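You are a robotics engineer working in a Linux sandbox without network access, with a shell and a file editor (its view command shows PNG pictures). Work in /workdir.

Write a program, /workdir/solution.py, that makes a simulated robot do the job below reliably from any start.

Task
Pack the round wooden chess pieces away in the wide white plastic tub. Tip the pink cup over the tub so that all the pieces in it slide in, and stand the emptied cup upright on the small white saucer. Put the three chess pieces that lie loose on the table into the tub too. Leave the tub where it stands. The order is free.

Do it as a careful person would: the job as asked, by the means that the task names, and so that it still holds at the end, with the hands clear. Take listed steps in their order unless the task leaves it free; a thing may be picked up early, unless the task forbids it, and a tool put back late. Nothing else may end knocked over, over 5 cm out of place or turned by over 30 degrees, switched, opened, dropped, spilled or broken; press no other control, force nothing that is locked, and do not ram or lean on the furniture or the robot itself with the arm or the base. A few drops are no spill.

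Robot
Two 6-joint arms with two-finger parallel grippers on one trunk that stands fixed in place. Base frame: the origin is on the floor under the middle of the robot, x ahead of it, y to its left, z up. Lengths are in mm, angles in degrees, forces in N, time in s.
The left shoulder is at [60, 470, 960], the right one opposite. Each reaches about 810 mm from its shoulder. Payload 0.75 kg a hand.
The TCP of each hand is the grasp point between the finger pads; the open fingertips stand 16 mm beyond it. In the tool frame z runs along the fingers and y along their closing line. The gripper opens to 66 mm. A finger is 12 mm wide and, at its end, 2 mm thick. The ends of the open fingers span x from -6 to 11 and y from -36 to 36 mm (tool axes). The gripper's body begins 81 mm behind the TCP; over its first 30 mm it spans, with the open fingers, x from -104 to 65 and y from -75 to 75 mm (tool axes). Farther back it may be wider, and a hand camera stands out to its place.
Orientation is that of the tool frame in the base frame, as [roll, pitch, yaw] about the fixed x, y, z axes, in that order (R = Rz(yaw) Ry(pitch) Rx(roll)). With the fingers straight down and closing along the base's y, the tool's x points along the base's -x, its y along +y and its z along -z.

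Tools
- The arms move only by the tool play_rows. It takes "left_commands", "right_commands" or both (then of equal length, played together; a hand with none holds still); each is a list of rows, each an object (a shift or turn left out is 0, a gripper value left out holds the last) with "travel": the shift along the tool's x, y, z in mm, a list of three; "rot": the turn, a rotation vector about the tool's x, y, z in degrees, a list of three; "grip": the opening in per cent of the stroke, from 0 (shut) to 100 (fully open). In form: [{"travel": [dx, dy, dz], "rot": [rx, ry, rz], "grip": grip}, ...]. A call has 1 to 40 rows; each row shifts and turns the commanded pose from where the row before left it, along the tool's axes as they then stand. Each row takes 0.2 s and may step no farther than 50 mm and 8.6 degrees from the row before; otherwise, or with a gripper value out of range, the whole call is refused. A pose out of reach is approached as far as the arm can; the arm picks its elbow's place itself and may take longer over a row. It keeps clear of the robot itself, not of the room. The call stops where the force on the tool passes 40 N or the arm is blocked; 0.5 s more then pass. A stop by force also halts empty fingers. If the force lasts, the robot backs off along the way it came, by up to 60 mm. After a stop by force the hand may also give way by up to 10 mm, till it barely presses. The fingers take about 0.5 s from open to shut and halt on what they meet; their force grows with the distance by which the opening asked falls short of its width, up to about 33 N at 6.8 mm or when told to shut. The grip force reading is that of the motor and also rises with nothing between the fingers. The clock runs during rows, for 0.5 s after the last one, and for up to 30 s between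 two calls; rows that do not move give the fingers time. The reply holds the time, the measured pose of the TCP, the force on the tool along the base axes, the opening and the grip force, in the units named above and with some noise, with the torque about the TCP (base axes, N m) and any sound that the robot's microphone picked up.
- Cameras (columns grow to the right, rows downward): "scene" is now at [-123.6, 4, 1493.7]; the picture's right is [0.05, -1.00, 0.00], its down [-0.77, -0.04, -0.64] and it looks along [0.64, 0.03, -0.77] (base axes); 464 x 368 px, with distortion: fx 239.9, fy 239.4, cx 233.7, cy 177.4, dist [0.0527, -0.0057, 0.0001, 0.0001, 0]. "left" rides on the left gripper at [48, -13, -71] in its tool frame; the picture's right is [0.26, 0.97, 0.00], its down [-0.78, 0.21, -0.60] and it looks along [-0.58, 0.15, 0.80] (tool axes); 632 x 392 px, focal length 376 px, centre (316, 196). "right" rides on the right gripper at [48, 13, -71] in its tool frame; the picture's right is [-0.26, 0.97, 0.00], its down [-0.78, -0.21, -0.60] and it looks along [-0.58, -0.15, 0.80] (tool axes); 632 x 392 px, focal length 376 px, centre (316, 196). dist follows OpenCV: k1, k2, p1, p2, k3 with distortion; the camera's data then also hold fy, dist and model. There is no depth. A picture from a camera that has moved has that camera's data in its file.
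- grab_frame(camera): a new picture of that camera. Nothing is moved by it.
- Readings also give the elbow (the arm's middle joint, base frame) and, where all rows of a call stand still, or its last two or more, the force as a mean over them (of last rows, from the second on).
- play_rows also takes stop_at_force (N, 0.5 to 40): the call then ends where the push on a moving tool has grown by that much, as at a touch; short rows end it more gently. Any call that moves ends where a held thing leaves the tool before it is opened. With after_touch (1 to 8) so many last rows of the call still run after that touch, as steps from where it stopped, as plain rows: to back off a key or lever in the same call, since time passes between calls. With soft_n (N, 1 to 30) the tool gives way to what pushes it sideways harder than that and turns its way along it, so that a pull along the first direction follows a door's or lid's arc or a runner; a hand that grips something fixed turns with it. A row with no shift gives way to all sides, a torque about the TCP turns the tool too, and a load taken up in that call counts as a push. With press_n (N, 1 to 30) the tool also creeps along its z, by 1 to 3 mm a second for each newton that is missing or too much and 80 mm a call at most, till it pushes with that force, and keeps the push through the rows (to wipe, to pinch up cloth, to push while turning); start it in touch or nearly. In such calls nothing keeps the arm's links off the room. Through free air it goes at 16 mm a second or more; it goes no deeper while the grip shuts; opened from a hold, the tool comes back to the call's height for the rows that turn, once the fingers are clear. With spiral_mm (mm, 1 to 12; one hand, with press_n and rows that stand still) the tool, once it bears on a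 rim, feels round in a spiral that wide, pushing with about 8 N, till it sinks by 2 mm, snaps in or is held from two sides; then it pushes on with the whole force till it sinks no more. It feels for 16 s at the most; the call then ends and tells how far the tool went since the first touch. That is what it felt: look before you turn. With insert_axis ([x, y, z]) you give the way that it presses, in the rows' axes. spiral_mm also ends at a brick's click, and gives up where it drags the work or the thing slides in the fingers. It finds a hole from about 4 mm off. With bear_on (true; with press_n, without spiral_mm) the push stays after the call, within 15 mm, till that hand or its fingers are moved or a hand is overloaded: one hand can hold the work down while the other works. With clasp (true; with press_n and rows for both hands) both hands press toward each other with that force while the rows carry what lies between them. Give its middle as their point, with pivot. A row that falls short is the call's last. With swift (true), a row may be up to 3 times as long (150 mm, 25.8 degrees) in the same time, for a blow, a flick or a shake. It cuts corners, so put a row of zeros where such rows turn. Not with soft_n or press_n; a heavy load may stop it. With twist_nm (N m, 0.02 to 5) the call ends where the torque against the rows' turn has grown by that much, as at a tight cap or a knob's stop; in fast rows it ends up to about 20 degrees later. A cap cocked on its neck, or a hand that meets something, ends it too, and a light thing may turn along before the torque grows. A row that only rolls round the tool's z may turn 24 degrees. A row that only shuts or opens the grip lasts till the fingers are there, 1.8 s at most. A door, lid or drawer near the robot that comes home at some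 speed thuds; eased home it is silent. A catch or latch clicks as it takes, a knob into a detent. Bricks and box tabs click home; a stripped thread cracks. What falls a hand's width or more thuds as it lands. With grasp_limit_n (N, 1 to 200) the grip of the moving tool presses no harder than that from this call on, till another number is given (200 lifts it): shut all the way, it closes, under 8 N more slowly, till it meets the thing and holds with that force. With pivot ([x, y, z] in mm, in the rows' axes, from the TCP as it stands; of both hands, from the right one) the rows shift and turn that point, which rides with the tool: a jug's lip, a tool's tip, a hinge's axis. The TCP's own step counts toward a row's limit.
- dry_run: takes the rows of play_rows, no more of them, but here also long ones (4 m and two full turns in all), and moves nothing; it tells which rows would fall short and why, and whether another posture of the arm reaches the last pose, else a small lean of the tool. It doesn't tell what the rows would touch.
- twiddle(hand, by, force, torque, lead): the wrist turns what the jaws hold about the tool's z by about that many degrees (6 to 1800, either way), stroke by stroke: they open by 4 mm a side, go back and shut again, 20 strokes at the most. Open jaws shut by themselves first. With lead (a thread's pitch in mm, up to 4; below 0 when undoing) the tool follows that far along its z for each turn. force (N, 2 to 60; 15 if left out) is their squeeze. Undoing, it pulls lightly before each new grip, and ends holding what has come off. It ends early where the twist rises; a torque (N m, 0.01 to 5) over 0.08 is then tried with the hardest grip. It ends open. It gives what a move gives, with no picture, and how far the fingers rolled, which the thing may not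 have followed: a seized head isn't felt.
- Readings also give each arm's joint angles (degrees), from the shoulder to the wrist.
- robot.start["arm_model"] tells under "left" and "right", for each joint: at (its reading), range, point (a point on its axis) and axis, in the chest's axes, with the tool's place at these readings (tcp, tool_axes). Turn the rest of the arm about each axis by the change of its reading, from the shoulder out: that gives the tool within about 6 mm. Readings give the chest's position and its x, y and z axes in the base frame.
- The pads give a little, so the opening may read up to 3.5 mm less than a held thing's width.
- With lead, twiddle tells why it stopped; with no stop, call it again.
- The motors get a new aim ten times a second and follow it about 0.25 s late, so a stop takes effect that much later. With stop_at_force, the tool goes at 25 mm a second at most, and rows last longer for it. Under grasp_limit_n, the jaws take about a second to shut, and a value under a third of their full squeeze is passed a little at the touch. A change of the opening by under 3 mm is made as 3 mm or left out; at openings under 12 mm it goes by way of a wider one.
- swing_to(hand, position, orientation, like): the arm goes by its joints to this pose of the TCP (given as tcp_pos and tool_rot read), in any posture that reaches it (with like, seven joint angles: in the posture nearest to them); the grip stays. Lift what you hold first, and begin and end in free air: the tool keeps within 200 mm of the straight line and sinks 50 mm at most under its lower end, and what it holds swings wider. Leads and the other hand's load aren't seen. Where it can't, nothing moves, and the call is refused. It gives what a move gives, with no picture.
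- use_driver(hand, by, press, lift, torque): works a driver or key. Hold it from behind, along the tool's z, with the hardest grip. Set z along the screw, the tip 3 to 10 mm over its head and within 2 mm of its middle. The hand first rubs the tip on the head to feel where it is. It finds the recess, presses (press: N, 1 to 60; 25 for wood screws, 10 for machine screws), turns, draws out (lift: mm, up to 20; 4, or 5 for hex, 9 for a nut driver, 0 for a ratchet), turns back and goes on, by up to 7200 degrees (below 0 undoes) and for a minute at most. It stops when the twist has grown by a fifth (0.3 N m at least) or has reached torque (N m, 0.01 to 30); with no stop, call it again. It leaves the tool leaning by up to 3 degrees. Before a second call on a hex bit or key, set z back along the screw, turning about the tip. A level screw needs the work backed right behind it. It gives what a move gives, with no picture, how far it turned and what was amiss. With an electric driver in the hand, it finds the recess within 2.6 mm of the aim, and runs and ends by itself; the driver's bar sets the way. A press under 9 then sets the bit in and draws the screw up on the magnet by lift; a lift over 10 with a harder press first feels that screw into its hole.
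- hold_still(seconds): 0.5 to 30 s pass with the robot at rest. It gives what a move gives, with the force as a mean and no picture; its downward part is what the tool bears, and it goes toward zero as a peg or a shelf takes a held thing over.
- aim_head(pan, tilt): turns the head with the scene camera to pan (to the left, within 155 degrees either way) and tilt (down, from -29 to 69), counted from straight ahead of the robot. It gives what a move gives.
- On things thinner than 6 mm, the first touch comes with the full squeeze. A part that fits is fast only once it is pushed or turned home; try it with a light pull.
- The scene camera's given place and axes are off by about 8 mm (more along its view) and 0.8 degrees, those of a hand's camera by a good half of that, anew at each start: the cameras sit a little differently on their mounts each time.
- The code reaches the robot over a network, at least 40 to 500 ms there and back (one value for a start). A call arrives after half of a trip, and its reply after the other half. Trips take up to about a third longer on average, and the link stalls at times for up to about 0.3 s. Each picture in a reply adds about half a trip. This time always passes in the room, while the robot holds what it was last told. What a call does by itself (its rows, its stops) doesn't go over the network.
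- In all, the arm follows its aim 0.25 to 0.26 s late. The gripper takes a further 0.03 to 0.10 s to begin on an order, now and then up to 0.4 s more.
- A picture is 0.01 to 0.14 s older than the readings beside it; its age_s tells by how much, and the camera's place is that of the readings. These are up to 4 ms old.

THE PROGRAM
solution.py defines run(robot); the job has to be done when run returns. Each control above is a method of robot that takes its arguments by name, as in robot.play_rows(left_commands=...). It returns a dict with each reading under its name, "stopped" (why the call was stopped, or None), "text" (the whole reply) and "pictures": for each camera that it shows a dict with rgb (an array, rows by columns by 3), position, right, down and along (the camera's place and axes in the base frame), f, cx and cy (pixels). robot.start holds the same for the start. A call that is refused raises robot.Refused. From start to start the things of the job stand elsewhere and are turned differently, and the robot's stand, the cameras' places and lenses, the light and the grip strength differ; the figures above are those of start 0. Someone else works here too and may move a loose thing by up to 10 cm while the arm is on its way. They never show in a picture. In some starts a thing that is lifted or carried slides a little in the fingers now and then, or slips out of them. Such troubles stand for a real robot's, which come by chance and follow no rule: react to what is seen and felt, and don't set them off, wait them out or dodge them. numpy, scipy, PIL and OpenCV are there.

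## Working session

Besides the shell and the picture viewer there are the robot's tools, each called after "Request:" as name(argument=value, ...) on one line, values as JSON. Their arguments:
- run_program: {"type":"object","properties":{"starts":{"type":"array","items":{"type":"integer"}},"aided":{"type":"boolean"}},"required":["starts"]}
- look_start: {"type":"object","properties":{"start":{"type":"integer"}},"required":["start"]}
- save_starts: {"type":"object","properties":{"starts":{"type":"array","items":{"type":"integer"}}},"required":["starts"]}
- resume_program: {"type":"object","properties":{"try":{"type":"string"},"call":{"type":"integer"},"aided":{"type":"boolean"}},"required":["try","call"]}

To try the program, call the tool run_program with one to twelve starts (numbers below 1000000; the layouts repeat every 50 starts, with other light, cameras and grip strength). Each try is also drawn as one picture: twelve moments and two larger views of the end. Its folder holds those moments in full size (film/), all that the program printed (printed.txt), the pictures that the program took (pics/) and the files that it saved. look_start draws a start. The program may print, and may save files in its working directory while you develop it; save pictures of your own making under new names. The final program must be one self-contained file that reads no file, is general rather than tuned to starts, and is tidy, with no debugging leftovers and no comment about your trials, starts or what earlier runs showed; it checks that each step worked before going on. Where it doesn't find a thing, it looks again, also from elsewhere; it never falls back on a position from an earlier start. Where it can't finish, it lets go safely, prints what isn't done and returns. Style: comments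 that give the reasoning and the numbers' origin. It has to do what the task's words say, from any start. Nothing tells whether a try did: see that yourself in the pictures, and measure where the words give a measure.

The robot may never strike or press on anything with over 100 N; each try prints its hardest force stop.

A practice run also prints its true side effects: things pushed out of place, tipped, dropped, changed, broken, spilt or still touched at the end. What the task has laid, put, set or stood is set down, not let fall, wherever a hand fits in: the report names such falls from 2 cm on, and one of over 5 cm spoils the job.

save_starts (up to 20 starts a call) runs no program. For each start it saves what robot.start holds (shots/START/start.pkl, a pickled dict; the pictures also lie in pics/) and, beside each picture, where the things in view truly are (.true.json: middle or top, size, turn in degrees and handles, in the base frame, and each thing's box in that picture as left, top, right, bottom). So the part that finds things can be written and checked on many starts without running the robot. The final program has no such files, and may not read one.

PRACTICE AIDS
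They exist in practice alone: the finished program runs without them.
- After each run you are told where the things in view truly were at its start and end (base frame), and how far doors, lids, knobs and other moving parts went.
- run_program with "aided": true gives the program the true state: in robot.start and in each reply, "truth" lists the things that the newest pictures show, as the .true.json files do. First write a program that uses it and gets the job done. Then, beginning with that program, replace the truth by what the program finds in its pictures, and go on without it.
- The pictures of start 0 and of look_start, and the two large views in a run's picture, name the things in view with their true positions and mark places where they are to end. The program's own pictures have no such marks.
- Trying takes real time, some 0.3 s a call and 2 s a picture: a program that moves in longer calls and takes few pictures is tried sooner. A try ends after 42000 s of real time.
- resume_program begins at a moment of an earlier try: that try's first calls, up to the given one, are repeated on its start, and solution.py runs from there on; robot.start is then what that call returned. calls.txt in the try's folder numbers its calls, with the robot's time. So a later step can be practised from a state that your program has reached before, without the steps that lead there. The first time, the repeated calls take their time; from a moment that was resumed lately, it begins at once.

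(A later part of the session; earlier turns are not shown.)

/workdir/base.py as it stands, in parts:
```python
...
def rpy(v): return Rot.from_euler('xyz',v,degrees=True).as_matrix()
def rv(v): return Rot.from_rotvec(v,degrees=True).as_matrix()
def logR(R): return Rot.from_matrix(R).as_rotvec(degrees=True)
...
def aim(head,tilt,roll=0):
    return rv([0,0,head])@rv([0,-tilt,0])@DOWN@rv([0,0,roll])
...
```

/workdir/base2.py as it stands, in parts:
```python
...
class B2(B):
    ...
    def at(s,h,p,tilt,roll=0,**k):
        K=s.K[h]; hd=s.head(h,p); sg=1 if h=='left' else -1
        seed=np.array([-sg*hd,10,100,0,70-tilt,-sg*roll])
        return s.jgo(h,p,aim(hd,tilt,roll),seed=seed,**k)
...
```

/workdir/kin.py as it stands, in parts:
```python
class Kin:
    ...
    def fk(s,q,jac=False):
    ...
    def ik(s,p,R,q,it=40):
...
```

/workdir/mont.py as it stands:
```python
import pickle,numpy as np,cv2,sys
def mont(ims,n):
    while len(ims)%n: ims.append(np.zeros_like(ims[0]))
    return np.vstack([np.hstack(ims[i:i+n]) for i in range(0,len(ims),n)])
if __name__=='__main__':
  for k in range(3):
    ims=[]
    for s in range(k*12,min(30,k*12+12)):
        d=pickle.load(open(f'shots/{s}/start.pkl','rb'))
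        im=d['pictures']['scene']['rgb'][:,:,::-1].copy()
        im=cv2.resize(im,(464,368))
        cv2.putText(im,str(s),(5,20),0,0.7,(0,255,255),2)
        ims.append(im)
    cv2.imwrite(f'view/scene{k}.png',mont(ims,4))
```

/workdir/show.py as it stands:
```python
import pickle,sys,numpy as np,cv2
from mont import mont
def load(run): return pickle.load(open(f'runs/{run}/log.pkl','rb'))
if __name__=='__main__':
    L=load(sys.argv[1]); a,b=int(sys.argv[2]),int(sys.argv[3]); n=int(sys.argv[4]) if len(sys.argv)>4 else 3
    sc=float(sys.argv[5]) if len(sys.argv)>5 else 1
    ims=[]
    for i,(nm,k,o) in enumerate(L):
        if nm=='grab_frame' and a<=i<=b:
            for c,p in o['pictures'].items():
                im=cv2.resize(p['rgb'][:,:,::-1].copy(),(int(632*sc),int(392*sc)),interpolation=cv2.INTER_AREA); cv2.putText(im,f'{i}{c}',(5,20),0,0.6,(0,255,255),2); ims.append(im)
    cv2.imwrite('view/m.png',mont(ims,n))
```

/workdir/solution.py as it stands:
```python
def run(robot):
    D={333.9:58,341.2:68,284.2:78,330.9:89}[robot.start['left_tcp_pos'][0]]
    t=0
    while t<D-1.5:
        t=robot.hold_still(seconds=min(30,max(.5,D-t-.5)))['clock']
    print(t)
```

View /workdir/view/m.png

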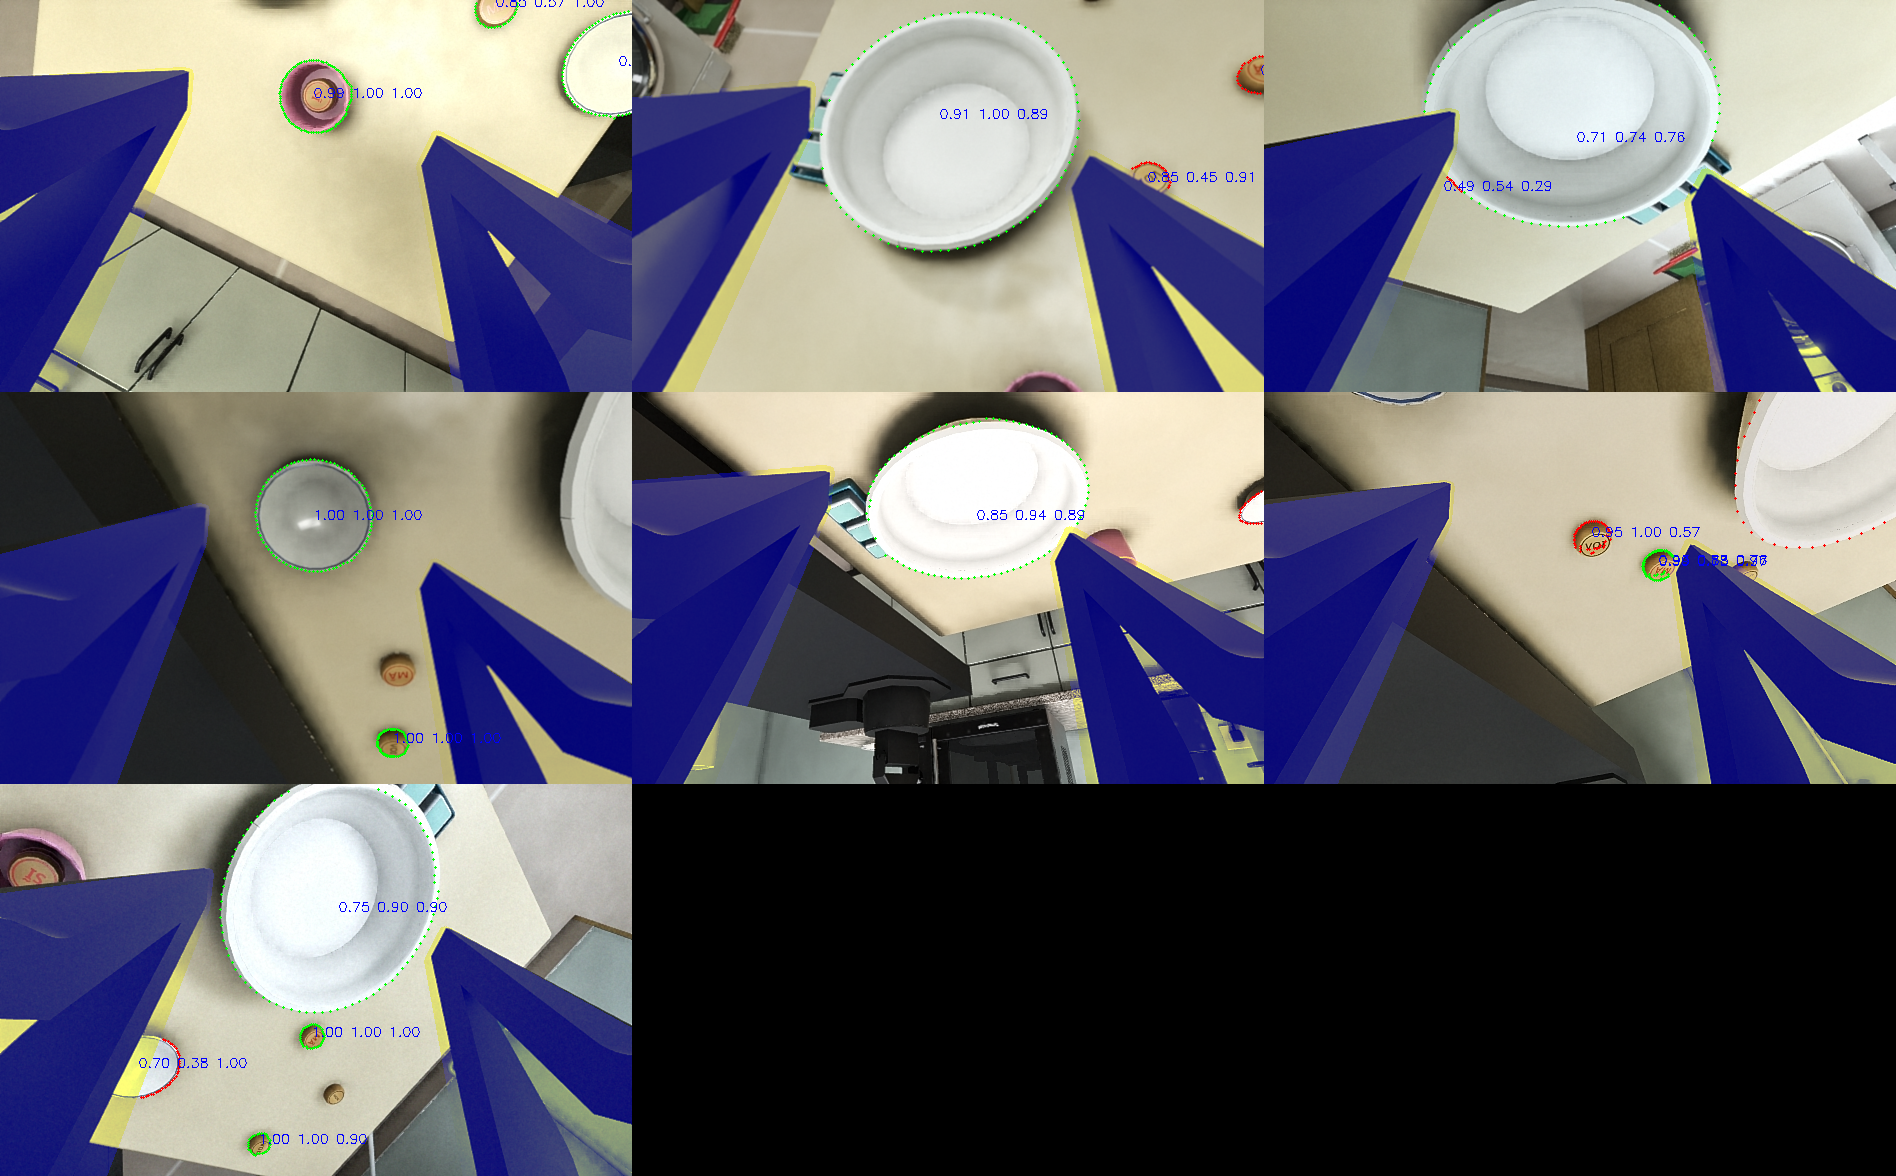

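```bash
cd /workdir && cat > an5.py <<'E'
exec(open('base.py').read()); exec(open('kin.py').read())
from scipy.optimize import least_squares
np.set_printoptions(suppress=True,precision=1,linewidth=190)
OBS=pickle.load(open('obs.pkl','rb'))
def torque(K,q):
    # gravity torque from point masses
    R=np.eye(3); t=np.zeros(3); A=[];P=[]
    for a,pt,d in zip(K.ax,K.pt,q-K.at):
        A.append(R@a); P.append(R@pt+t)
        Q=cv2.Rodrigues(a*np.radians(d))[0]; t=t+R@(pt-Q@pt); R=R@Q
    p=R@K.p0+t; A=np.array(A); P=np.array(P)
    M=[(1,(P[1]+P[2])/2,.8),(2,(P[2]+P[4])/2,.75),(5,(P[4]+p)/2,.9)]
    return np.array([sum(m*9.8e-3*np.cross(c-P[j],[0,0,-1])@A[j] for l,c,m in M if l>=j) for j in range(6)])
for mode in ['none','off','off+flex','off+flex+gain']:
  print(mode); allr=[]
  for (s,h),(st,obs) in OBS.items():
    K=Kin(st,h); ids=sorted({o['i'] for o in obs}); Q={}
    for o in obs:
        if o['i'] not in Q:
            q=K.ik(*o['tool'],o['q'][K.J])[0]; Q[o['i']]=q,torque(K,q)
    pt,Rt=obs[0]['tool']; cp=Rt.T@(obs[0]['cam'][0]-pt); cR=Rt.T@obs[0]['cam'][1]
    qm=np.mean([a[0] for a in Q.values()],0)
    def res(x,full=False):
        C={}
        for i,(q,tq) in Q.items():
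            dq=x[:6]*(mode!='none')+x[12:18]*tq*('flex' in mode)+x[18:24]*(q-qm)/100*('gain' in mode)
            p,R=K.fk(q+dq); C[i]=p+R@(cp+x[9:12]),R@cR@rv(x[6:9])
        r=[]
        for o in obs:
            a=(o['pos']-o['cam'][0])@o['cam'][1]; b=(o['true']-C[o['i']][0])@C[o['i']][1]
            r.append(np.r_[np.degrees(np.cross(a/np.linalg.norm(a),b/np.linalg.norm(b)))[:2],100*np.log(np.linalg.norm(a)/np.linalg.norm(b))])
        r=np.array(r)
        if full: return r
        return np.r_[(r/[.3,.3,2.5]).ravel(),x/np.r_[[3]*6,[.7]*3,[2]*3,[1]*6,[2]*6]*.5]
    x=np.zeros(24)
    for fs in (6,1.5): x=least_squares(res,x,loss='cauchy',f_scale=fs).x
    r=res(x,True); allr+=[(o['shape'],*a) for o,a in zip(obs,r)]
    print(s,h[0],len(obs),'off',x[:6],'cam',x[6:9],x[9:12],'flex',x[12:18],'gain',x[18:24],'med %.2f p80 %.2f'%tuple(np.percentile(np.hypot(r[:,0],r[:,1]),[50,80])))
  for sh in ('cup','piece','tub','saucer'):
    r=np.array([a[1:] for a in allr if a[0]==sh]); print(sh,len(r),np.percentile(r[:,2],[10,50,90]),np.percentile(np.hypot(r[:,0],r[:,1]),[50,90]))
E
python3 an5.py
```

```text
none
1 l 36 off [0. 0. 0. 0. 0. 0.] cam [-0.8 -3.9  3. ] [16.2  3.9  2.8] flex [0. 0. 0. 0. 0. 0.] gain [0. 0. 0. 0. 0. 0.] med 1.75 p80 2.97
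1 r 20 off [0. 0. 0. 0. 0. 0.] cam [ 0.   0.6 -2.5] [1.5 1.9 8.3] flex [0. 0. 0. 0. 0. 0.] gain [0. 0. 0. 0. 0. 0.] med 1.91 p80 3.52
3 l 38 off [0. 0. 0. 0. 0. 0.] cam [-0.5 -3.5  2.8] [ 5.7  5.6 -2.9] flex [0. 0. 0. 0. 0. 0.] gain [0. 0. 0. 0. 0. 0.] med 1.40 p80 2.64
3 r 32 off [0. 0. 0. 0. 0. 0.] cam [-1.9  2.6 -2.2] [14.1 -2.9 13. ] flex [0. 0. 0. 0. 0. 0.] gain [0. 0. 0. 0. 0. 0.] med 1.23 p80 2.19
7 l 35 off [0. 0. 0. 0. 0. 0.] cam [-0.7  6.9 -3.3] [-13.  -54.7  -3.9] flex [0. 0. 0. 0. 0. 0.] gain [0. 0. 0. 0. 0. 0.] med 3.51 p80 6.83
7 r 26 off [0. 0. 0. 0. 0. 0.] cam [-5.6 -1.7 -0.1] [24.9 23.6 16.9] flex [0. 0. 0. 0. 0. 0.] gain [0. 0. 0. 0. 0. 0.] med 2.52 p80 3.51
8 l 31 off [0. 0. 0. 0. 0. 0.] cam [ 0.  -1.   3.4] [-0.8  3.   2.8] flex [0. 0. 0. 0. 0. 0.] gain [0. 0. 0. 0. 0. 0.] med 2.39 p80 3.44
8 r 20 off [0. 0. 0. 0. 0. 0.] cam [ 2.5  0.8 -3.9] [-17.9  -4.5  -2. ] flex [0. 0. 0. 0. 0. 0.] gain [0. 0. 0. 0. 0. 0.] med 1.36 p80 2.38
10 l 48 off [0. 0. 0. 0. 0. 0.] cam [-0.1  0.1 -2.8] [ 2.9  0.5 -2.4] flex [0. 0. 0. 0. 0. 0.] gain [0. 0. 0. 0. 0. 0.] med 1.97 p80 2.56
10 r 17 off [0. 0. 0. 0. 0. 0.] cam [-0.3 -0.1  4.7] [ 3.6 -6.2  0.7] flex [0. 0. 0. 0. 0. 0.] gain [0. 0. 0. 0. 0. 0.] med 1.20 p80 1.92
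12 l 47 off [0. 0. 0. 0. 0. 0.] cam [-0.7  0.7 -2.4] [ -1.  -12.7   4.3] flex [0. 0. 0. 0. 0. 0.] gain [0. 0. 0. 0. 0. 0.] med 2.55 p80 4.82
12 r 36 off [0. 0. 0. 0. 0. 0.] cam [1.6 0.7 0.3] [-2.3 -2.  -3.5] flex [0. 0. 0. 0. 0. 0.] gain [0. 0. 0. 0. 0. 0.] med 1.96 p80 7.83
20 l 38 off [0. 0. 0. 0. 0. 0.] cam [ 1.3 -1.9  4.2] [-4.1 -2.5 -0.6] flex [0. 0. 0. 0. 0. 0.] gain [0. 0. 0. 0. 0. 0.] med 1.44 p80 6.90
20 r 32 off [0. 0. 0. 0. 0. 0.] cam [ 0.9 -1.2 -3.8] [-5.7 -2.3  5.7] flex [0. 0. 0. 0. 0. 0.] gain [0. 0. 0. 0. 0. 0.] med 2.47 p80 8.39
23 l 35 off [0. 0. 0. 0. 0. 0.] cam [-0.5 -1.5  2.8] [ 2.9  1.7 -0.3] flex [0. 0. 0. 0. 0. 0.] gain [0. 0. 0. 0. 0. 0.] med 0.65 p80 0.80
23 r 25 off [0. 0. 0. 0. 0. 0.] cam [-2.6  0.2 -1.6] [0.7 1.9 0.2] flex [0. 0. 0. 0. 0. 0.] gain [0. 0. 0. 0. 0. 0.] med 0.95 p80 2.44
cup 116 [-0.1  1.6  3.4] [1.6 3.3]
piece 240 [-7.1 -1.1  3.1] [2.1 9.4]
tub 103 [-7.7 -5.3 -1.9] [1.9 4.1]
saucer 57 [-1.6  0.4  3. ] [1.1 3.3]
off
1 l 36 off [-1.5  0.3 -1.   2.5  2.9 -6. ] cam [-0.1 -0.2 -0.1] [1.6 1.3 0.2] flex [0. 0. 0. 0. 0. 0.] gain [0. 0. 0. 0. 0. 0.] med 0.15 p80 0.29
1 r 20 off [ 1.4  0.5 -0.5 -3.6 -0.1  1.1] cam [-0.1  0.2  0.4] [ 0.6 -0.7  3.3] flex [0. 0. 0. 0. 0. 0.] gain [0. 0. 0. 0. 0. 0.] med 0.13 p80 0.19
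3 l 38 off [-1.   0.9 -1.5  2.   2.6 -5.3] cam [ 0.3 -0.1 -0. ] [ 2.1  1.3 -1.3] flex [0. 0. 0. 0. 0. 0.] gain [0. 0. 0. 0. 0. 0.] med 0.18 p80 0.30
3 r 32 off [-0.4  0.9 -1.1 -0.   2.4 -2. ] cam [-0.   0.   0.1] [ 2.  -1.8  1.7] flex [0. 0. 0. 0. 0. 0.] gain [0. 0. 0. 0. 0. 0.] med 0.13 p80 0.20
7 l 35 off [-1.3 -0.6  0.4  4.5 -0.8 -2.8] cam [0.2 0.  0. ] [2.5 0.8 0.5] flex [0. 0. 0. 0. 0. 0.] gain [0. 0. 0. 0. 0. 0.] med 0.16 p80 0.26
7 r 26 off [-1.4 -0.5 -0.4  3.4  2.  -0.8] cam [-0.6  0.3  0. ] [-0.1  1.1 -1.4] flex [0. 0. 0. 0. 0. 0.] gain [0. 0. 0. 0. 0. 0.] med 0.18 p80 0.25
8 l 31 off [ 1.8  0.2  0.  -4.2 -1.5 -0.6] cam [-0.1  0.1  0.3] [-0.7 -1.2  0.3] flex [0. 0. 0. 0. 0. 0.] gain [0. 0. 0. 0. 0. 0.] med 0.19 p80 0.28
8 r 20 off [ 0.8  0.3 -0.5 -2.6  0.3 -0.7] cam [0.1 0.2 0.2] [ 0.5 -0.1  1.8] flex [0. 0. 0. 0. 0. 0.] gain [0. 0. 0. 0. 0. 0.] med 0.11 p80 0.15
10 l 48 off [ 0.  -0.5  0.7  0.9 -2.   0.4] cam [0.2 0.2 0.2] [ 1.3 -0.7 -2.3] flex [0. 0. 0. 0. 0. 0.] gain [0. 0. 0. 0. 0. 0.] med 0.13 p80 0.31
10 r 17 off [-0.9 -0.1  0.1  2.8  0.3  2.2] cam [ 0.2 -0.2 -0. ] [ 1.   0.8 -1.3] flex [0. 0. 0. 0. 0. 0.] gain [0. 0. 0. 0. 0. 0.] med 0.11 p80 0.17
12 l 47 off [-1.5  0.1 -0.7  4.2  2.4 -4.1] cam [-0.7  0.1  0. ] [3.8 1.7 2.7] flex [0. 0. 0. 0. 0. 0.] gain [0. 0. 0. 0. 0. 0.] med 0.21 p80 0.41
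12 r 36 off [-1.1 -0.3  0.3  3.3 -0.4 -1.1] cam [ 0.4 -0.1  0.1] [ 1.1 -1.  -1. ] flex [0. 0. 0. 0. 0. 0.] gain [0. 0. 0. 0. 0. 0.] med 0.09 p80 7.94
20 l 38 off [-0.1  1.1 -1.1 -1.   1.5 -3. ] cam [-0.1 -0.2 -0. ] [-0.6  0.7  0.2] flex [0. 0. 0. 0. 0. 0.] gain [0. 0. 0. 0. 0. 0.] med 0.21 p80 7.22
20 r 32 off [ 0.9  0.7 -0.6 -3.3  0.7  1.2] cam [-0.1  0.   0.3] [ 0.3 -1.6  0.8] flex [0. 0. 0. 0. 0. 0.] gain [0. 0. 0. 0. 0. 0.] med 0.19 p80 7.75
23 l 35 off [-0.   0.5 -0.7 -0.2  1.1 -2.4] cam [-0.2 -0.1 -0.1] [-0.   1.4 -1.3] flex [0. 0. 0. 0. 0. 0.] gain [0. 0. 0. 0. 0. 0.] med 0.11 p80 0.18
23 r 25 off [ 1.2 -0.8  0.9 -2.1 -2.3 -0.4] cam [ 0.1 -0.  -0.2] [-0.2  1.4 -0.7] flex [0. 0. 0. 0. 0. 0.] gain [0. 0. 0. 0. 0. 0.] med 0.14 p80 0.27
cup 116 [0.8 1.6 2.8] [0.1 0.3]
piece 240 [-7.2 -1.3  2.6] [ 0.1 10.4]
tub 103 [-6.8 -5.8 -3.1] [0.2 1. ]
saucer 57 [-1.1  0.   1.5] [0.2 0.3]
off+flex
1 l 36 off [-1.5  0.8 -0.1  2.4  3.  -6. ] cam [-0.2 -0.2 -0. ] [ 1.8  1.  -1.1] flex [-0.  -0.  -0.3 -0.4  0.2 -0. ] gain [0. 0. 0. 0. 0. 0.] med 0.13 p80 0.24
1 r 20 off [ 1.4  1.  -1.4 -3.6  0.1  1.1] cam [-0.3  0.2  0.3] [ 1.1 -0.4  2.7] flex [ 0.  -0.   0.2  0.3 -0.1  0. ] gain [0. 0. 0. 0. 0. 0.] med 0.12 p80 0.17
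3 l 38 off [-1.   1.6 -1.7  2.   2.7 -5.3] cam [ 0.2 -0.1  0.1] [ 2.3  0.8 -2.1] flex [-0.  -0.1 -0.  -0.2 -0.1 -0. ] gain [0. 0. 0. 0. 0. 0.] med 0.14 p80 0.25
3 r 32 off [-0.4  1.2 -1.8 -0.   2.4 -2.1] cam [-0.1 -0.   0.1] [ 2.2 -1.8  0.9] flex [-0.  -0.   0.2 -0.1 -0.2  0. ] gain [0. 0. 0. 0. 0. 0.] med 0.12 p80 0.21
7 l 35 off [-1.3 -1.3  0.5  4.5 -1.  -2.7] cam [ 0.2  0.  -0. ] [2.7 0.8 0.3] flex [ 0.   0.1  0.   0.1 -0.  -0. ] gain [0. 0. 0. 0. 0. 0.] med 0.12 p80 0.18
7 r 26 off [-1.4 -0.6 -0.7  3.4  2.  -0.7] cam [-0.6  0.3 -0. ] [-0.   1.5 -0.4] flex [-0.  -0.   0.1  0.3  0.2 -0. ] gain [0. 0. 0. 0. 0. 0.] med 0.17 p80 0.21
8 l 31 off [ 1.8  0.3  0.1 -4.1 -1.4 -0.6] cam [-0.1  0.1  0.3] [-0.8 -1.1 -0.5] flex [-0.   0.  -0.   0.4 -0.4  0. ] gain [0. 0. 0. 0. 0. 0.] med 0.19 p80 0.26
8 r 20 off [ 0.8  1.2  0.4 -2.7  0.4 -0.7] cam [0.1 0.2 0.2] [ 0.5 -0.4  0.3] flex [ 0.  -0.1 -0.3 -0.   0.7 -0. ] gain [0. 0. 0. 0. 0. 0.] med 0.09 p80 0.14
10 l 48 off [-0.1 -0.9  1.   1.1 -1.8  0.4] cam [0.2 0.2 0.2] [ 1.1 -0.7 -0.4] flex [-0.   0.  -0.1  0.9  0.3  0. ] gain [0. 0. 0. 0. 0. 0.] med 0.11 p80 0.20
10 r 17 off [-0.9 -0.9  0.5  2.7  0.1  2. ] cam [ 0.3 -0.2  0. ] [ 0.6  0.3 -0.9] flex [ 0.   0.1 -0.   0.4  0.2 -0. ] gain [0. 0. 0. 0. 0. 0.] med 0.07 p80 0.09
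12 l 47 off [-1.5  0.2 -1.3  4.2  2.5 -4. ] cam [-0.7  0.2  0.1] [3.8 1.4 3.1] flex [ 0.  -0.   0.2  0.1  0.1 -0. ] gain [0. 0. 0. 0. 0. 0.] med 0.18 p80 0.38
12 r 36 off [-1.1 -0.5  0.2  3.3 -0.4 -1.1] cam [ 0.4 -0.1  0. ] [ 0.8 -1.  -0.8] flex [-0.   0.   0.  -0.  -0.1  0. ] gain [0. 0. 0. 0. 0. 0.] med 0.09 p80 7.94
20 l 38 off [ 0.1  1.5 -1.2 -1.2  1.3 -2.9] cam [-0.  -0.2 -0.1] [-0.2  0.8 -1.3] flex [-0.  -0.   0.1 -1.4 -0.5 -0. ] gain [0. 0. 0. 0. 0. 0.] med 0.15 p80 7.18
20 r 32 off [ 0.9  1.6 -1.  -3.3  0.8  1.3] cam [-0.3  0.   0.3] [ 1.2 -1.   0.6] flex [ 0.  -0.1  0.  -0.3 -0.1  0. ] gain [0. 0. 0. 0. 0. 0.] med 0.16 p80 7.70
23 l 35 off [ 0.   1.1 -0.8 -0.2  1.1 -2.4] cam [-0.2 -0.1 -0.1] [-0.   1.5 -2.5] flex [ 0.  -0.  -0.  -0.5 -0.2 -0. ] gain [0. 0. 0. 0. 0. 0.] med 0.08 p80 0.13
23 r 25 off [ 1.2 -0.8  1.1 -2.1 -2.3 -0.4] cam [ 0.1 -0.  -0.3] [-0.2  1.7  0.3] flex [ 0.  -0.  -0.1  0.3  0.4  0. ] gain [0. 0. 0. 0. 0. 0.] med 0.15 p80 0.24
cup 116 [0.8 1.5 2.7] [0.1 0.2]
piece 240 [-7.  -1.3  2.6] [ 0.1 10.4]
tub 103 [-6.8 -5.8 -3. ] [0.2 0.9]
saucer 57 [-1.1  0.1  1.5] [0.1 0.3]
off+flex+gain
1 l 36 off [-1.5  1.8 -0.6  2.5  2.9 -6. ] cam [-0.3 -0.1  0.1] [ 2.3  0.6 -1. ] flex [-0.  -0.2 -0.1 -0.2 -0.7 -0. ] gain [-0.6  0.9 -0.6 -0.1 -1.3 -0.1] med 0.11 p80 0.18
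1 r 20 off [ 1.4  0.9 -2.  -3.5 -0.1  1.2] cam [-0.3  0.3  0.4] [ 1.7 -0.8  2.7] flex [-0.  -0.   0.4 -0.6 -0.5 -0. ] gain [-0.2  0.1  0.3 -0.4 -0.2  0.7] med 0.12 p80 0.18
3 l 38 off [-1.   0.1 -1.4  2.   2.9 -5.5] cam [ 0.1 -0.1 -0. ] [ 2.8  1.3 -0.9] flex [ 0.   0.2 -0.1 -0.1  0.2  0. ] gain [ 0.6 -1.8  0.5 -0.2  0.4 -0.4] med 0.12 p80 0.26
3 r 32 off [-0.4  1.8 -1.9 -0.1  2.1 -1.8] cam [-0.2 -0.1 -0.1] [ 2.3 -0.3  1. ] flex [-0.  -0.1  0.3 -0.3 -0.5  0. ] gain [-0.8  0.1 -0.7 -0.2 -0.5 -0.2] med 0.11 p80 0.16
7 l 35 off [-1.2 -0.4  0.6  4.4 -0.7 -2.6] cam [0.1 0.  0.1] [ 2.6  0.1 -0.2] flex [ 0.   0.  -0.1 -0.1  0.  -0. ] gain [ 0.5  0.6  0.1 -0.2  0.3  0.2] med 0.11 p80 0.22
7 r 26 off [-1.5  0.9 -0.2  3.4  2.4 -0.7] cam [-0.7  0.3 -0. ] [ 0.3  1.6 -0.5] flex [-0.  -0.2 -0.1 -1.1 -0.2  0. ] gain [ 0.4 -0.2 -1.4 -1.7 -1.3  0.2] med 0.12 p80 0.21
8 l 31 off [ 1.8 -0.4  0.3 -4.1 -1.3 -0.7] cam [-0.1  0.1  0.3] [-1.  -0.7  0.2] flex [ 0.   0.1 -0.1  0.5  0.   0. ] gain [-0.2 -0.2  0.6 -0.1  0.5 -0.2] med 0.17 p80 0.24
8 r 20 off [ 0.8  0.3  0.  -2.7  0.3 -0.6] cam [0.1 0.3 0.2] [ 0.5 -0.4  0.1] flex [-0.   0.  -0.2  0.1  0.6  0. ] gain [-0.4 -0.5  0.7  0.   0.4 -0. ] med 0.08 p80 0.12
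10 l 48 off [-0.  -0.7  0.9  1.  -1.8  0.4] cam [0.2 0.1 0.1] [ 1.2 -0.6 -0.7] flex [-0.   0.  -0.1  0.3  0.8  0. ] gain [ 0.2  0.8  0.6 -0.6  0.9 -0. ] med 0.10 p80 0.18
10 r 17 off [-0.9 -0.3  1.4  2.6 -0.1  2.2] cam [0.4 0.  0.2] [ 0.3  0.2 -0.2] flex [-0.  -0.1 -0.   0.4 -0.5 -0. ] gain [ 0.1  0.3 -1.8 -0.  -1.5 -0.6] med 0.12 p80 0.16
12 l 47 off [-1.6 -1.  -0.8  4.3  2.6 -4.1] cam [-0.9  0.2  0.2] [4.3 1.  3.1] flex [ 0.   0.2 -0.  -0.  -0.3 -0. ] gain [-0.6 -2.3 -0.1 -0.4 -0.2 -0.3] med 0.19 p80 0.37
12 r 36 off [-1.1 -0.2  0.5  3.4 -0.5 -1.1] cam [ 0.4 -0.1  0. ] [ 0.9 -0.8 -1. ] flex [ 0.  -0.  -0.   0.1  0.4 -0. ] gain [0.2 0.6 0.  0.4 0.3 0.1] med 0.07 p80 7.96
20 l 38 off [ 0.   0.5 -1.9 -1.2  1.4 -2.9] cam [-0.  -0.1 -0. ] [-0.3  0.7 -0.3] flex [ 0.   0.1  0.3 -1.1 -0.3 -0. ] gain [-0.3 -0.1  0.9 -0.2  0.3 -0.2] med 0.17 p80 7.23
20 r 32 off [ 1.1  0.6  0.5 -3.5  0.2  1.7] cam [-0.3  0.   0.2] [ 2.2 -0.3  0.7] flex [-0.   0.  -0.2 -0.4  0.2 -0. ] gain [-1.7 -2.  -1.   0.5 -0.3 -0.1] med 0.13 p80 7.66
23 l 35 off [-0.  -0.3 -1.3 -0.1  1.2 -2.4] cam [-0.1 -0.1 -0. ] [-0.2  1.2 -1.5] flex [-0.   0.2  0.1  0.3 -0.  -0. ] gain [-0.  -0.6  0.9  0.4  0.4 -0.1] med 0.07 p80 0.14
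23 r 25 off [ 1.2  0.1  0.7 -2.1 -2.3 -0.3] cam [ 0.2 -0.  -0.3] [-0.5  1.6  0.1] flex [ 0.  -0.2  0.1  0.5 -0.6  0. ] gain [-0.   0.6 -0.6  0.6 -1.   0.3] med 0.15 p80 0.22
cup 116 [0.8 1.4 2.6] [0.1 0.2]
piece 240 [-6.5 -1.1  2.6] [ 0.1 10.4]
tub 103 [-6.9 -5.7 -2.9] [0.1 0.7]
saucer 57 [-1.1  0.   1.4] [0.1 0.2]
```

```bash
cd /workdir && cat > an6.py <<'E'
exec(open('base.py').read()); exec(open('kin.py').read())
from show import load
np.set_printoptions(suppress=True,precision=2,linewidth=190)
L=load('005_start3'); st=L[0][2]
for h in ('left','right'):
    K=Kin(st,h); print(h,st['arm_model'][h].keys(),K.at,K.rng.T)
    q=np.zeros(6); R=np.eye(3); t=np.zeros(3)
    for a,pt,d in zip(K.ax,K.pt,q-K.at):
        print(R@a,R@pt+t); Q=cv2.Rodrigues(a*np.radians(d))[0]; t=t+R@(pt-Q@pt); R=R@Q
    print(*K.fk(q),sep='\n')
for s in range(0,30,3):
    d=pickle.load(open(f'shots/{s}/start.pkl','rb')); print(s,d['chest position'],np.array(d['chest axes']).ravel(),Kin(d,'left').pt[1],d['left_tcp_pos'],d['pictures']['left']['rgb'].shape,d['pictures']['left']['f'],d['pictures']['scene']['rgb'].shape,d['head pan, tilt'])
exec(open('an5.py').read().split("OBS=")[1].split('\n',1)[1].split('for mode')[0])
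for s in [1,3,7,8,10,12,20,23]:
    L=load(f'005_start{s}'); st=L[0][2]
    for h in ('left','right'):
        K=Kin(st,h); p=np.array(st[h+'_tcp_pos']); R=rpy(st[h+'_tool_rot']); qc=K.at.copy(); D=[]
        for n,k,o in L:
            if n!='play_rows' or h+'_commands' not in k: continue
            for r in k[h+'_commands']: p=p+R@r['travel']; R=R@rv(r.get('rot',[0,0,0]))
            qm=K.ik(np.array(o[h+'_tcp_pos']),rpy(o[h+'_tool_rot']),np.array(o[h+'_joint angles'])[K.J])[0]
            if any('reach' in x for x in o) or o['stopped']: print('short',s,h,[o[x] for x in o if 'reach' in x],o['stopped']); break
            q=K.ik(p,R,qm)[0]; D.append((qm-q,q-qc,torque(K,q),q)); qc=q
        D=np.array(D); out=''
        for j in range(6):
            m=(np.abs(D[:,1,j])>4)&(np.abs(D[:,3,4])>12)
            A=np.c_[-np.sign(D[m,1,j]),D[m,2,j]]; y=D[m,0,j]
            if m.sum()<3: continue
            x=np.linalg.lstsq(A,y,rcond=1e-3)[0]; out+=' | %.2f %5.2f ~%.2f'%(*x,np.std(y-A@x))
        print(s,h[0],len(D),out)
E
python3 an6.py
```

```text
left dict_keys(['at', 'range', 'point', 'axis', 'slides', 'tcp', 'tool_axes']) [51.72 16.1  71.18  0.01 93.49 51.66] [[-175. -104.    2. -175. -105. -175.]
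 [ 175.   70.  178.  175.  126.  175.]]
[ 0.  0. -1.] [ 60.  470.1 911.9]
[-0.  1.  0.] [ 60.  470.1 959.9]
[-0.  1.  0.] [ 119.55  470.12 1259.88]
[-0. -0. -1.] [ 119.54  470.15 1459.89]
[-0.  1.  0.] [ 119.59  470.1  1559.97]
[-0.  0. -1.] [ 119.6   470.09 1664.68]
[ 119.6   470.08 1759.68]
[[ 1.  0. -0.]
 [-0.  1. -0.]
 [ 0.  0.  1.]]
right dict_keys(['at', 'range', 'point', 'axis', 'slides', 'tcp', 'tool_axes']) [60.33 15.64 67.3   0.09 97.88 60.25] [[-175. -104.    2. -175. -105. -175.]
 [ 175.   70.  178.  175.  126.  175.]]
[0. 0. 1.] [  60.  -469.9  911.8]
[-0.  1.  0.] [  60.  -469.9  959.9]
[-0.  1.  0.] [ 119.55 -469.89 1259.86]
[ 0. -0.  1.] [ 119.54 -469.93 1459.92]
[-0.  1.  0.] [ 119.53 -469.93 1559.88]
[ 0. -0.  1.] [ 119.51 -469.91 1664.59]
[ 119.43 -469.9  1759.6 ]
[[ 1. -0. -0.]
 [ 0.  1. -0.]
 [ 0.  0.  1.]]
0 [0.0, 0.1, 959.9] [1. 0. 0. 0. 1. 0. 0. 0. 1.] [ 60.  470.1 959.9] [333.9, 118.3, 1046.7] (392, 632, 3) 375.8 (368, 464, 3) [2.7, 50.2]
3 [-0.0, 0.1, 959.9] [1. 0. 0. 0. 1. 0. 0. 0. 1.] [ 60.  470.1 959.9] [330.9, 126.6, 1046.2] (392, 632, 3) 375.8 (368, 464, 3) [6.0, 53.7]
6 [-0.0, -0.2, 960.1] [1. 0. 0. 0. 1. 0. 0. 0. 1.] [ 60.  469.8 960.1] [284.4, 212.2, 1121.1] (392, 632, 3) 375.8 (368, 464, 3) [0.1, 53.2]
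9 [-0.0, -0.1, 959.9] [1. 0. 0. 0. 1. 0. 0. 0. 1.] [ 60.  469.9 959.9] [311.5, 169.2, 1098.8] (392, 632, 3) 375.8 (368, 464, 3) [-4.3, 56.1]
12 [0.0, 0.1, 959.9] [1. 0. 0. 0. 1. 0. 0. 0. 1.] [ 60.  470.1 959.9] [282.8, 66.5, 1089.6] (392, 632, 3) 375.8 (368, 464, 3) [-15.0, 47.1]
15 [-0.0, 0.0, 959.9] [1. 0. 0. 0. 1. 0. 0. 0. 1.] [ 60.  470.  959.9] [320.6, 151.5, 1047.2] (392, 632, 3) 375.8 (368, 464, 3) [-5.0, 54.3]
18 [-0.0, 0.1, 960.0] [1. 0. 0. 0. 1. 0. 0. 0. 1.] [ 60.  470.1 960. ] [275.7, 91.0, 1091.4] (392, 632, 3) 375.8 (368, 464, 3) [6.0, 51.1]
21 [0.0, -0.1, 959.9] [1. 0. 0. 0. 1. 0. 0. 0. 1.] [ 60.  469.9 959.9] [362.5, 209.2, 1047.0] (392, 632, 3) 375.8 (368, 464, 3) [-10.3, 57.4]
24 [0.0, -0.0, 960.1] [1. 0. 0. 0. 1. 0. 0. 0. 1.] [ 60.  470.  960.1] [335.7, 112.8, 1046.7] (392, 632, 3) 375.8 (368, 464, 3) [-14.9, 49.4]
27 [-0.0, -0.2, 960.0] [ 1.  0.  0. -0.  1.  0.  0.  0.  1.] [ 59.81 469.82 960.  ] [311.8, 167.8, 1047.7] (392, 632, 3) 375.8 (368, 464, 3) [6.3, 52.2]
1 l 16  | 0.13  0.00 ~0.24 | 0.84  0.00 ~0.23 | 0.50  0.04 ~0.43 | 0.10 -1.30 ~0.33 | 0.31  0.24 ~0.32 | 0.34 -0.00 ~0.36
1 r 16  | 0.13  0.00 ~0.24 | 1.17  0.08 ~0.50 | 0.45  0.01 ~0.76 | 0.03  0.29 ~0.42 | 0.47 -0.49 ~0.27 | 0.38 -0.00 ~0.48
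3 l 16  | -0.03  0.00 ~0.18 | 0.79  0.04 ~0.32 | 0.35  0.03 ~0.30 | -0.07 -0.84 ~0.32 | 0.38 -0.12 ~0.25 | 0.10 -0.00 ~0.39
3 r 16  | -0.04  0.00 ~0.21 | 1.05  0.05 ~0.35 | 0.56  0.00 ~0.50 | 0.42 -1.53 ~0.48 | 0.19  0.53 ~0.36 | 0.00 -0.00 ~0.39
7 l 16  | 0.11  0.00 ~0.22 | 0.94  0.04 ~0.17 | 0.26  0.06 ~0.33 | 0.51 -2.87 ~0.37 | 0.32 -0.02 ~0.24 | 0.04 -0.00 ~0.40
7 r 16  | 0.11  0.00 ~0.11 | 0.90  0.07 ~0.19 | 0.41 -0.01 ~0.22 | 0.20 -0.37 ~0.40 | 0.12  0.87 ~0.21 | 0.20 -0.00 ~0.25
8 l 16  | -0.06  0.00 ~0.13 | 0.98  0.03 ~0.32 | 0.35  0.03 ~0.39 | 0.47 -5.86 ~0.44 | 0.21 -0.09 ~0.29 | 0.20 -0.00 ~0.58
8 r 16  | -0.04  0.00 ~0.20 | 1.05  0.04 ~0.19 | 0.33  0.04 ~0.23 | 0.07 -0.43 ~0.41 | 0.23  0.34 ~0.26 | 0.31 -0.00 ~0.34
10 l 16  | 0.16  0.00 ~0.21 | 0.87  0.06 ~0.35 | 0.50  0.06 ~0.37 | 0.20 -0.98 ~0.29 | 0.23  0.13 ~0.26 | 0.18 -0.00 ~0.30
10 r 16  | 0.04  0.00 ~0.22 | 0.89  0.07 ~0.27 | 0.29 -0.04 ~0.46 | 0.22 -0.15 ~0.37 | 0.33  0.51 ~0.24 | 0.32 -0.00 ~0.54
12 l 16  | 0.04  0.00 ~0.17 | 0.97  0.03 ~0.42 | 0.43  0.08 ~0.48 | -0.50  2.11 ~0.66 | 0.26  0.18 ~0.34 | 0.04 -0.00 ~0.75
12 r 16  | 0.11  0.00 ~0.11 | 0.96  0.08 ~0.37 | 0.24 -0.06 ~0.21 | 0.20 -1.08 ~0.30 | 0.10  0.52 ~0.16 | 0.17 -0.00 ~0.18
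20 l 16  | 0.03  0.00 ~0.22 | 0.95  0.04 ~0.20 | 0.38  0.05 ~0.24 | 0.03 -2.24 ~0.58 | 0.31 -0.47 ~0.18 | 0.24 -0.00 ~0.49
20 r 16  | 0.02  0.00 ~0.17 | 0.94  0.06 ~0.21 | 0.28  0.01 ~0.31 | 0.01  1.55 ~0.31 | 0.18  0.38 ~0.29 | 0.20 -0.00 ~0.32
23 l 16  | 0.05  0.00 ~0.20 | 1.03  0.05 ~0.26 | 0.47  0.04 ~0.12 | 0.51 -2.54 ~0.41 | 0.16  0.33 ~0.30 | 0.25 -0.00 ~0.27
23 r 16  | 0.07  0.00 ~0.13 | 1.04  0.07 ~0.22 | 0.14 -0.05 ~0.26 | 0.09  0.79 ~0.27 | 0.05  0.86 ~0.24 | 0.14 -0.00 ~0.17
```

```bash
cd /workdir && cat > exp5.py <<'E'
def run(robot):
    b=B2(robot); rng=np.random.default_rng(1); out=[]
    try:
        b.at('right',[380,-400,1080],-10)
        h='left'; K=b.K[h]
        b.at(h,[400,150,950],0)
        p0,R0=b.cmd[h]
        while len(out)<260:
            tilt=rng.choice([0,0,rng.uniform(0,35),rng.uniform(40,60)]); hd=rng.uniform(-180,180) if tilt<35 else rng.uniform(-150,-30)
            roll=rng.uniform(-180,180) if tilt<35 else rng.choice([0,180])
            R=aim(hd,tilt,roll); p=np.array([400,rng.uniform(-50,350),rng.choice([746,770,800])])
            if np.linalg.norm(logR(R0.T@R))>150: continue
            q,e=K.ik(p,R,b.qc[h],100)
            if e>.5 or (q<K.rng[:,0]+8).any() or (q>K.rng[:,1]-8).any(): continue
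            rows=[{'travel':(R0.T@(p-p0)).tolist(),'rot':logR(R0.T@R).tolist()}]+[{'travel':(R.T@[-6,0,0]).tolist()}]*39
            try: o=robot.dry_run(left_commands=rows)
            except robot.Refused as e: print(e); continue
            out.append((p,R,tilt,o))
            if len(out)<6: print(p,tilt,hd,roll,o)
    finally: pickle.dump(out,open('probe.pkl','wb'))
E
cat base.py kin.py base2.py exp5.py > solution.py
```

```text
(no output)
```

Request:
run_program(starts=[0], aided=true)

```text
start 0: the program ran to its end; ended at 20 s after 262 calls; force stops 0; side effects: none; picture: runs/007_start0/film.png
truly, at the start (base frame, mm): plastic cup middle [400.0, 200.0, 755.0], turned 90.0 degrees; coconut basin middle [498.0, -2.0, 760.0], turned -107.0 degrees; red adviser chess piece middle [400.0, 200.0, 755.0], turned 90.0 degrees; red elephant chess piece middle [400.0, 200.0, 741.0], turned 90.0 degrees; dipping dish middle [243.0, 213.0, 741.0], turned 34.0 degrees; black general chess piece middle [573.0, -273.0, 737.0], turned 49.0 degrees; black elephant chess piece middle [364.0, -176.0, 737.0], turned -63.0 degrees; red horse chess piece middle [330.0, -42.0, 737.0], turned -158.0 degrees; folding table middle [450.0, 0.0, 365.0], turned 90.0 degrees
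truly, at the end (base frame, mm): plastic cup middle [400.0, 200.0, 755.0], turned 90.0 degrees; coconut basin middle [498.0, -2.0, 760.0], turned -107.0 degrees; red adviser chess piece middle [400.0, 200.0, 755.0], turned 90.0 degrees; red elephant chess piece middle [400.0, 200.0, 741.0], turned 90.0 degrees; dipping dish middle [243.0, 213.0, 741.0], turned 34.0 degrees; black general chess piece middle [573.0, -273.0, 737.0], turned 49.0 degrees; black elephant chess piece middle [364.0, -176.0, 737.0], turned -63.0 degrees; red horse chess piece middle [330.0, -42.0, 737.0], turned -158.0 degrees; folding table middle [450.0, 0.0, 365.0], turned 90.0 degrees; detergent tablet middle [670.0, 40.0, 743.0], turned 90.0 degrees; detergent tablet middle [670.0, 0.0, 743.0], turned 90.0 degrees; detergent tablet tray middle [670.0, 0.0, 737.0], turned 90.0 degrees; detergent tablet middle [670.0, -40.0, 743.0], turned 90.0 degrees
_top_z': [734.0, 752.0]}], 'pictures': {}}
[400.   316.92 770.  ] 0.0 99.60592116322726 40.68118837909458 {'stopped': None, 'text': "left hand would fall short: row 29, 30, 31, 32, 33, 34, 35, 36, 37, 38, 39, 40 (row 29: the arm would meet the robot's body; short by 7.0 mm and 0.0 degrees; no clear posture reaches the last pose from here)", 'left hand would fall short': "row 29, 30, 31, 32, 33, 34, 35, 36, 37, 38, 39, 40 (row 29: the arm would meet the robot's body; short by 7.0 mm and 0.0 degrees; no clear posture reaches the last pose from here)", 'truth': [{'name': 'plastic cup', 'centre': [400.0, 200.0, 755.0], 'size': [64.0, 64.0, 50.0], 'yaw': 90.0, 'tilt': 0, 'foot_top_z': [730.0, 780.0]}, {'name': 'coconut basin', 'centre': [498.0, -2.0, 760.0], 'size': [213.0, 213.0, 61.0], 'yaw': -107.0, 'tilt': 0, 'foot_top_z': [730.0, 791.0]}, {'name':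 'red adviser chess piece', 'centre': [400.0, 200.0, 755.0], 'size': [32.0, 30.0, 14.0], 'yaw': 90.0, 'tilt': 0, 'foot_top_z': [748.0, 762.0]}, {'name': 'red elephant chess piece', 'centre': [400.0, 200.0, 741.0], 'size': [32.0, 30.0, 14.0], 'yaw': 90.0, 'tilt': 0, 'foot_top_z': [734.0, 748.0]}, {'name': 'dipping dish', 'centre': [243.0, 213.0, 741.0], 'size': [80.0, 80.0, 22.0], 'yaw': 34.0, 'tilt': 0, 'foot_top_z': [730.0, 752.0]}, {'name': 'black general chess piece', 'centre': [573.0, -273.0, 737.0], 'size': [32.0, 30.0, 14.0], 'yaw': 49.0, 'tilt': 0, 'foot_top_z': [730.0, 744.0]}, {'name': 'black elephant chess piece', 'centre': [364.0, -176.0, 737.0], 'size': [32.0, 30.0, 14.0], 'yaw': -63.0, 'tilt': 0, 'foot_top_z': [730.0, 744.0]}, {'name': 'red horse chess piece', 'centre': [330.0, -42.0, 737.0], 'size': [32.0, 30.0, 14.0], 'yaw': -158.0, 'tilt': 0, 'foot_top_z': [730.0, 744.0]}, {'name': 'folding table', 'centre': [450.0, 0.0, 365.0], 'size': [800.0, 600.0, 730.0], 'yaw': 90.0, 'tilt': 0, 'foot_top_z': [0.0, 730.0]}, {'name': 'detergent tablet', 'centre': [670.0, 40.0, 743.0], 'size': [30.0, 36.0, 18.0], 'yaw': 90.0, 'tilt': 0, 'foot_top_z': [734.0, 752.0]}, {'name': 'detergent tablet', 'centre': [670.0, 0.0, 743.0], 'size': [30.0, 36.0, 18.0], 'yaw': 90.0, 'tilt': 0, 'foot_top_z': [734.0, 752.0]}, {'name': 'detergent tablet tray', 'centre': [670.0, 0.0, 737.0], 'size': [130.0, 50.0, 14.0], 'yaw': 90.0, 'tilt': 0, 'foot_top_z': [730.0, 744.0]}, {'name': 'detergent tablet', 'centre': [670.0, -40.0, 743.0], 'size': [30.0, 36.0, 18.0], 'yaw': 90.0, 'tilt': 0, 'foot_top_z': [734.0, 752.0]}], 'pictures': {}}
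```

```bash
cd /workdir && cat > an7.py <<'E'
exec(open('base.py').read())
import re
import matplotlib; matplotlib.use('Agg'); import matplotlib.pyplot as plt
P=pickle.load(open('runs/007_start0/probe.pkl','rb')); D=[]
for p,R,tilt,o in P:
    t=o.get('left hand would fall short','')
    m=re.search(r'\(row (\d+): ([^;]*); short by ([\d.]+)',t)
    if not m: D.append((p,R,tilt,None)); continue
    if 'body' not in m[2] or m[1]=='1': continue
    D.append((p,R,tilt,400-6*(int(m[1])-1)+float(m[3])))
print(len(D),sum(d[3] is None for d in D))
pickle.dump(D,open('deck.pkl','wb'))
fig,ax=plt.subplots(1,2,figsize=(16,7))
for p,R,tilt,x in D:
    if x is None: x=160
    c={746:'r',770:'g',800:'b'}[int(p[2])]
    if tilt==0: ax[0].plot(np.degrees(np.arctan2(R[1,0],R[0,0]))%360,x,c+'o')
    if tilt>40: ax[1].plot(np.degrees(np.arctan2(R[1,2],R[0,2])),x,c+('o' if R[2,0]<0 else 'x'))
for a in ax:a.grid()
plt.savefig('view/m.png')
E
python3 an7.py
```

```text
Traceback (most recent call last):
  File "/workdir/an7.py", line 3, in <module>
    import matplotlib; matplotlib.use('Agg'); import matplotlib.pyplot as plt
    ^^^^^^^^^^^^^^^^^
ModuleNotFoundError: No module named 'matplotlib'
```

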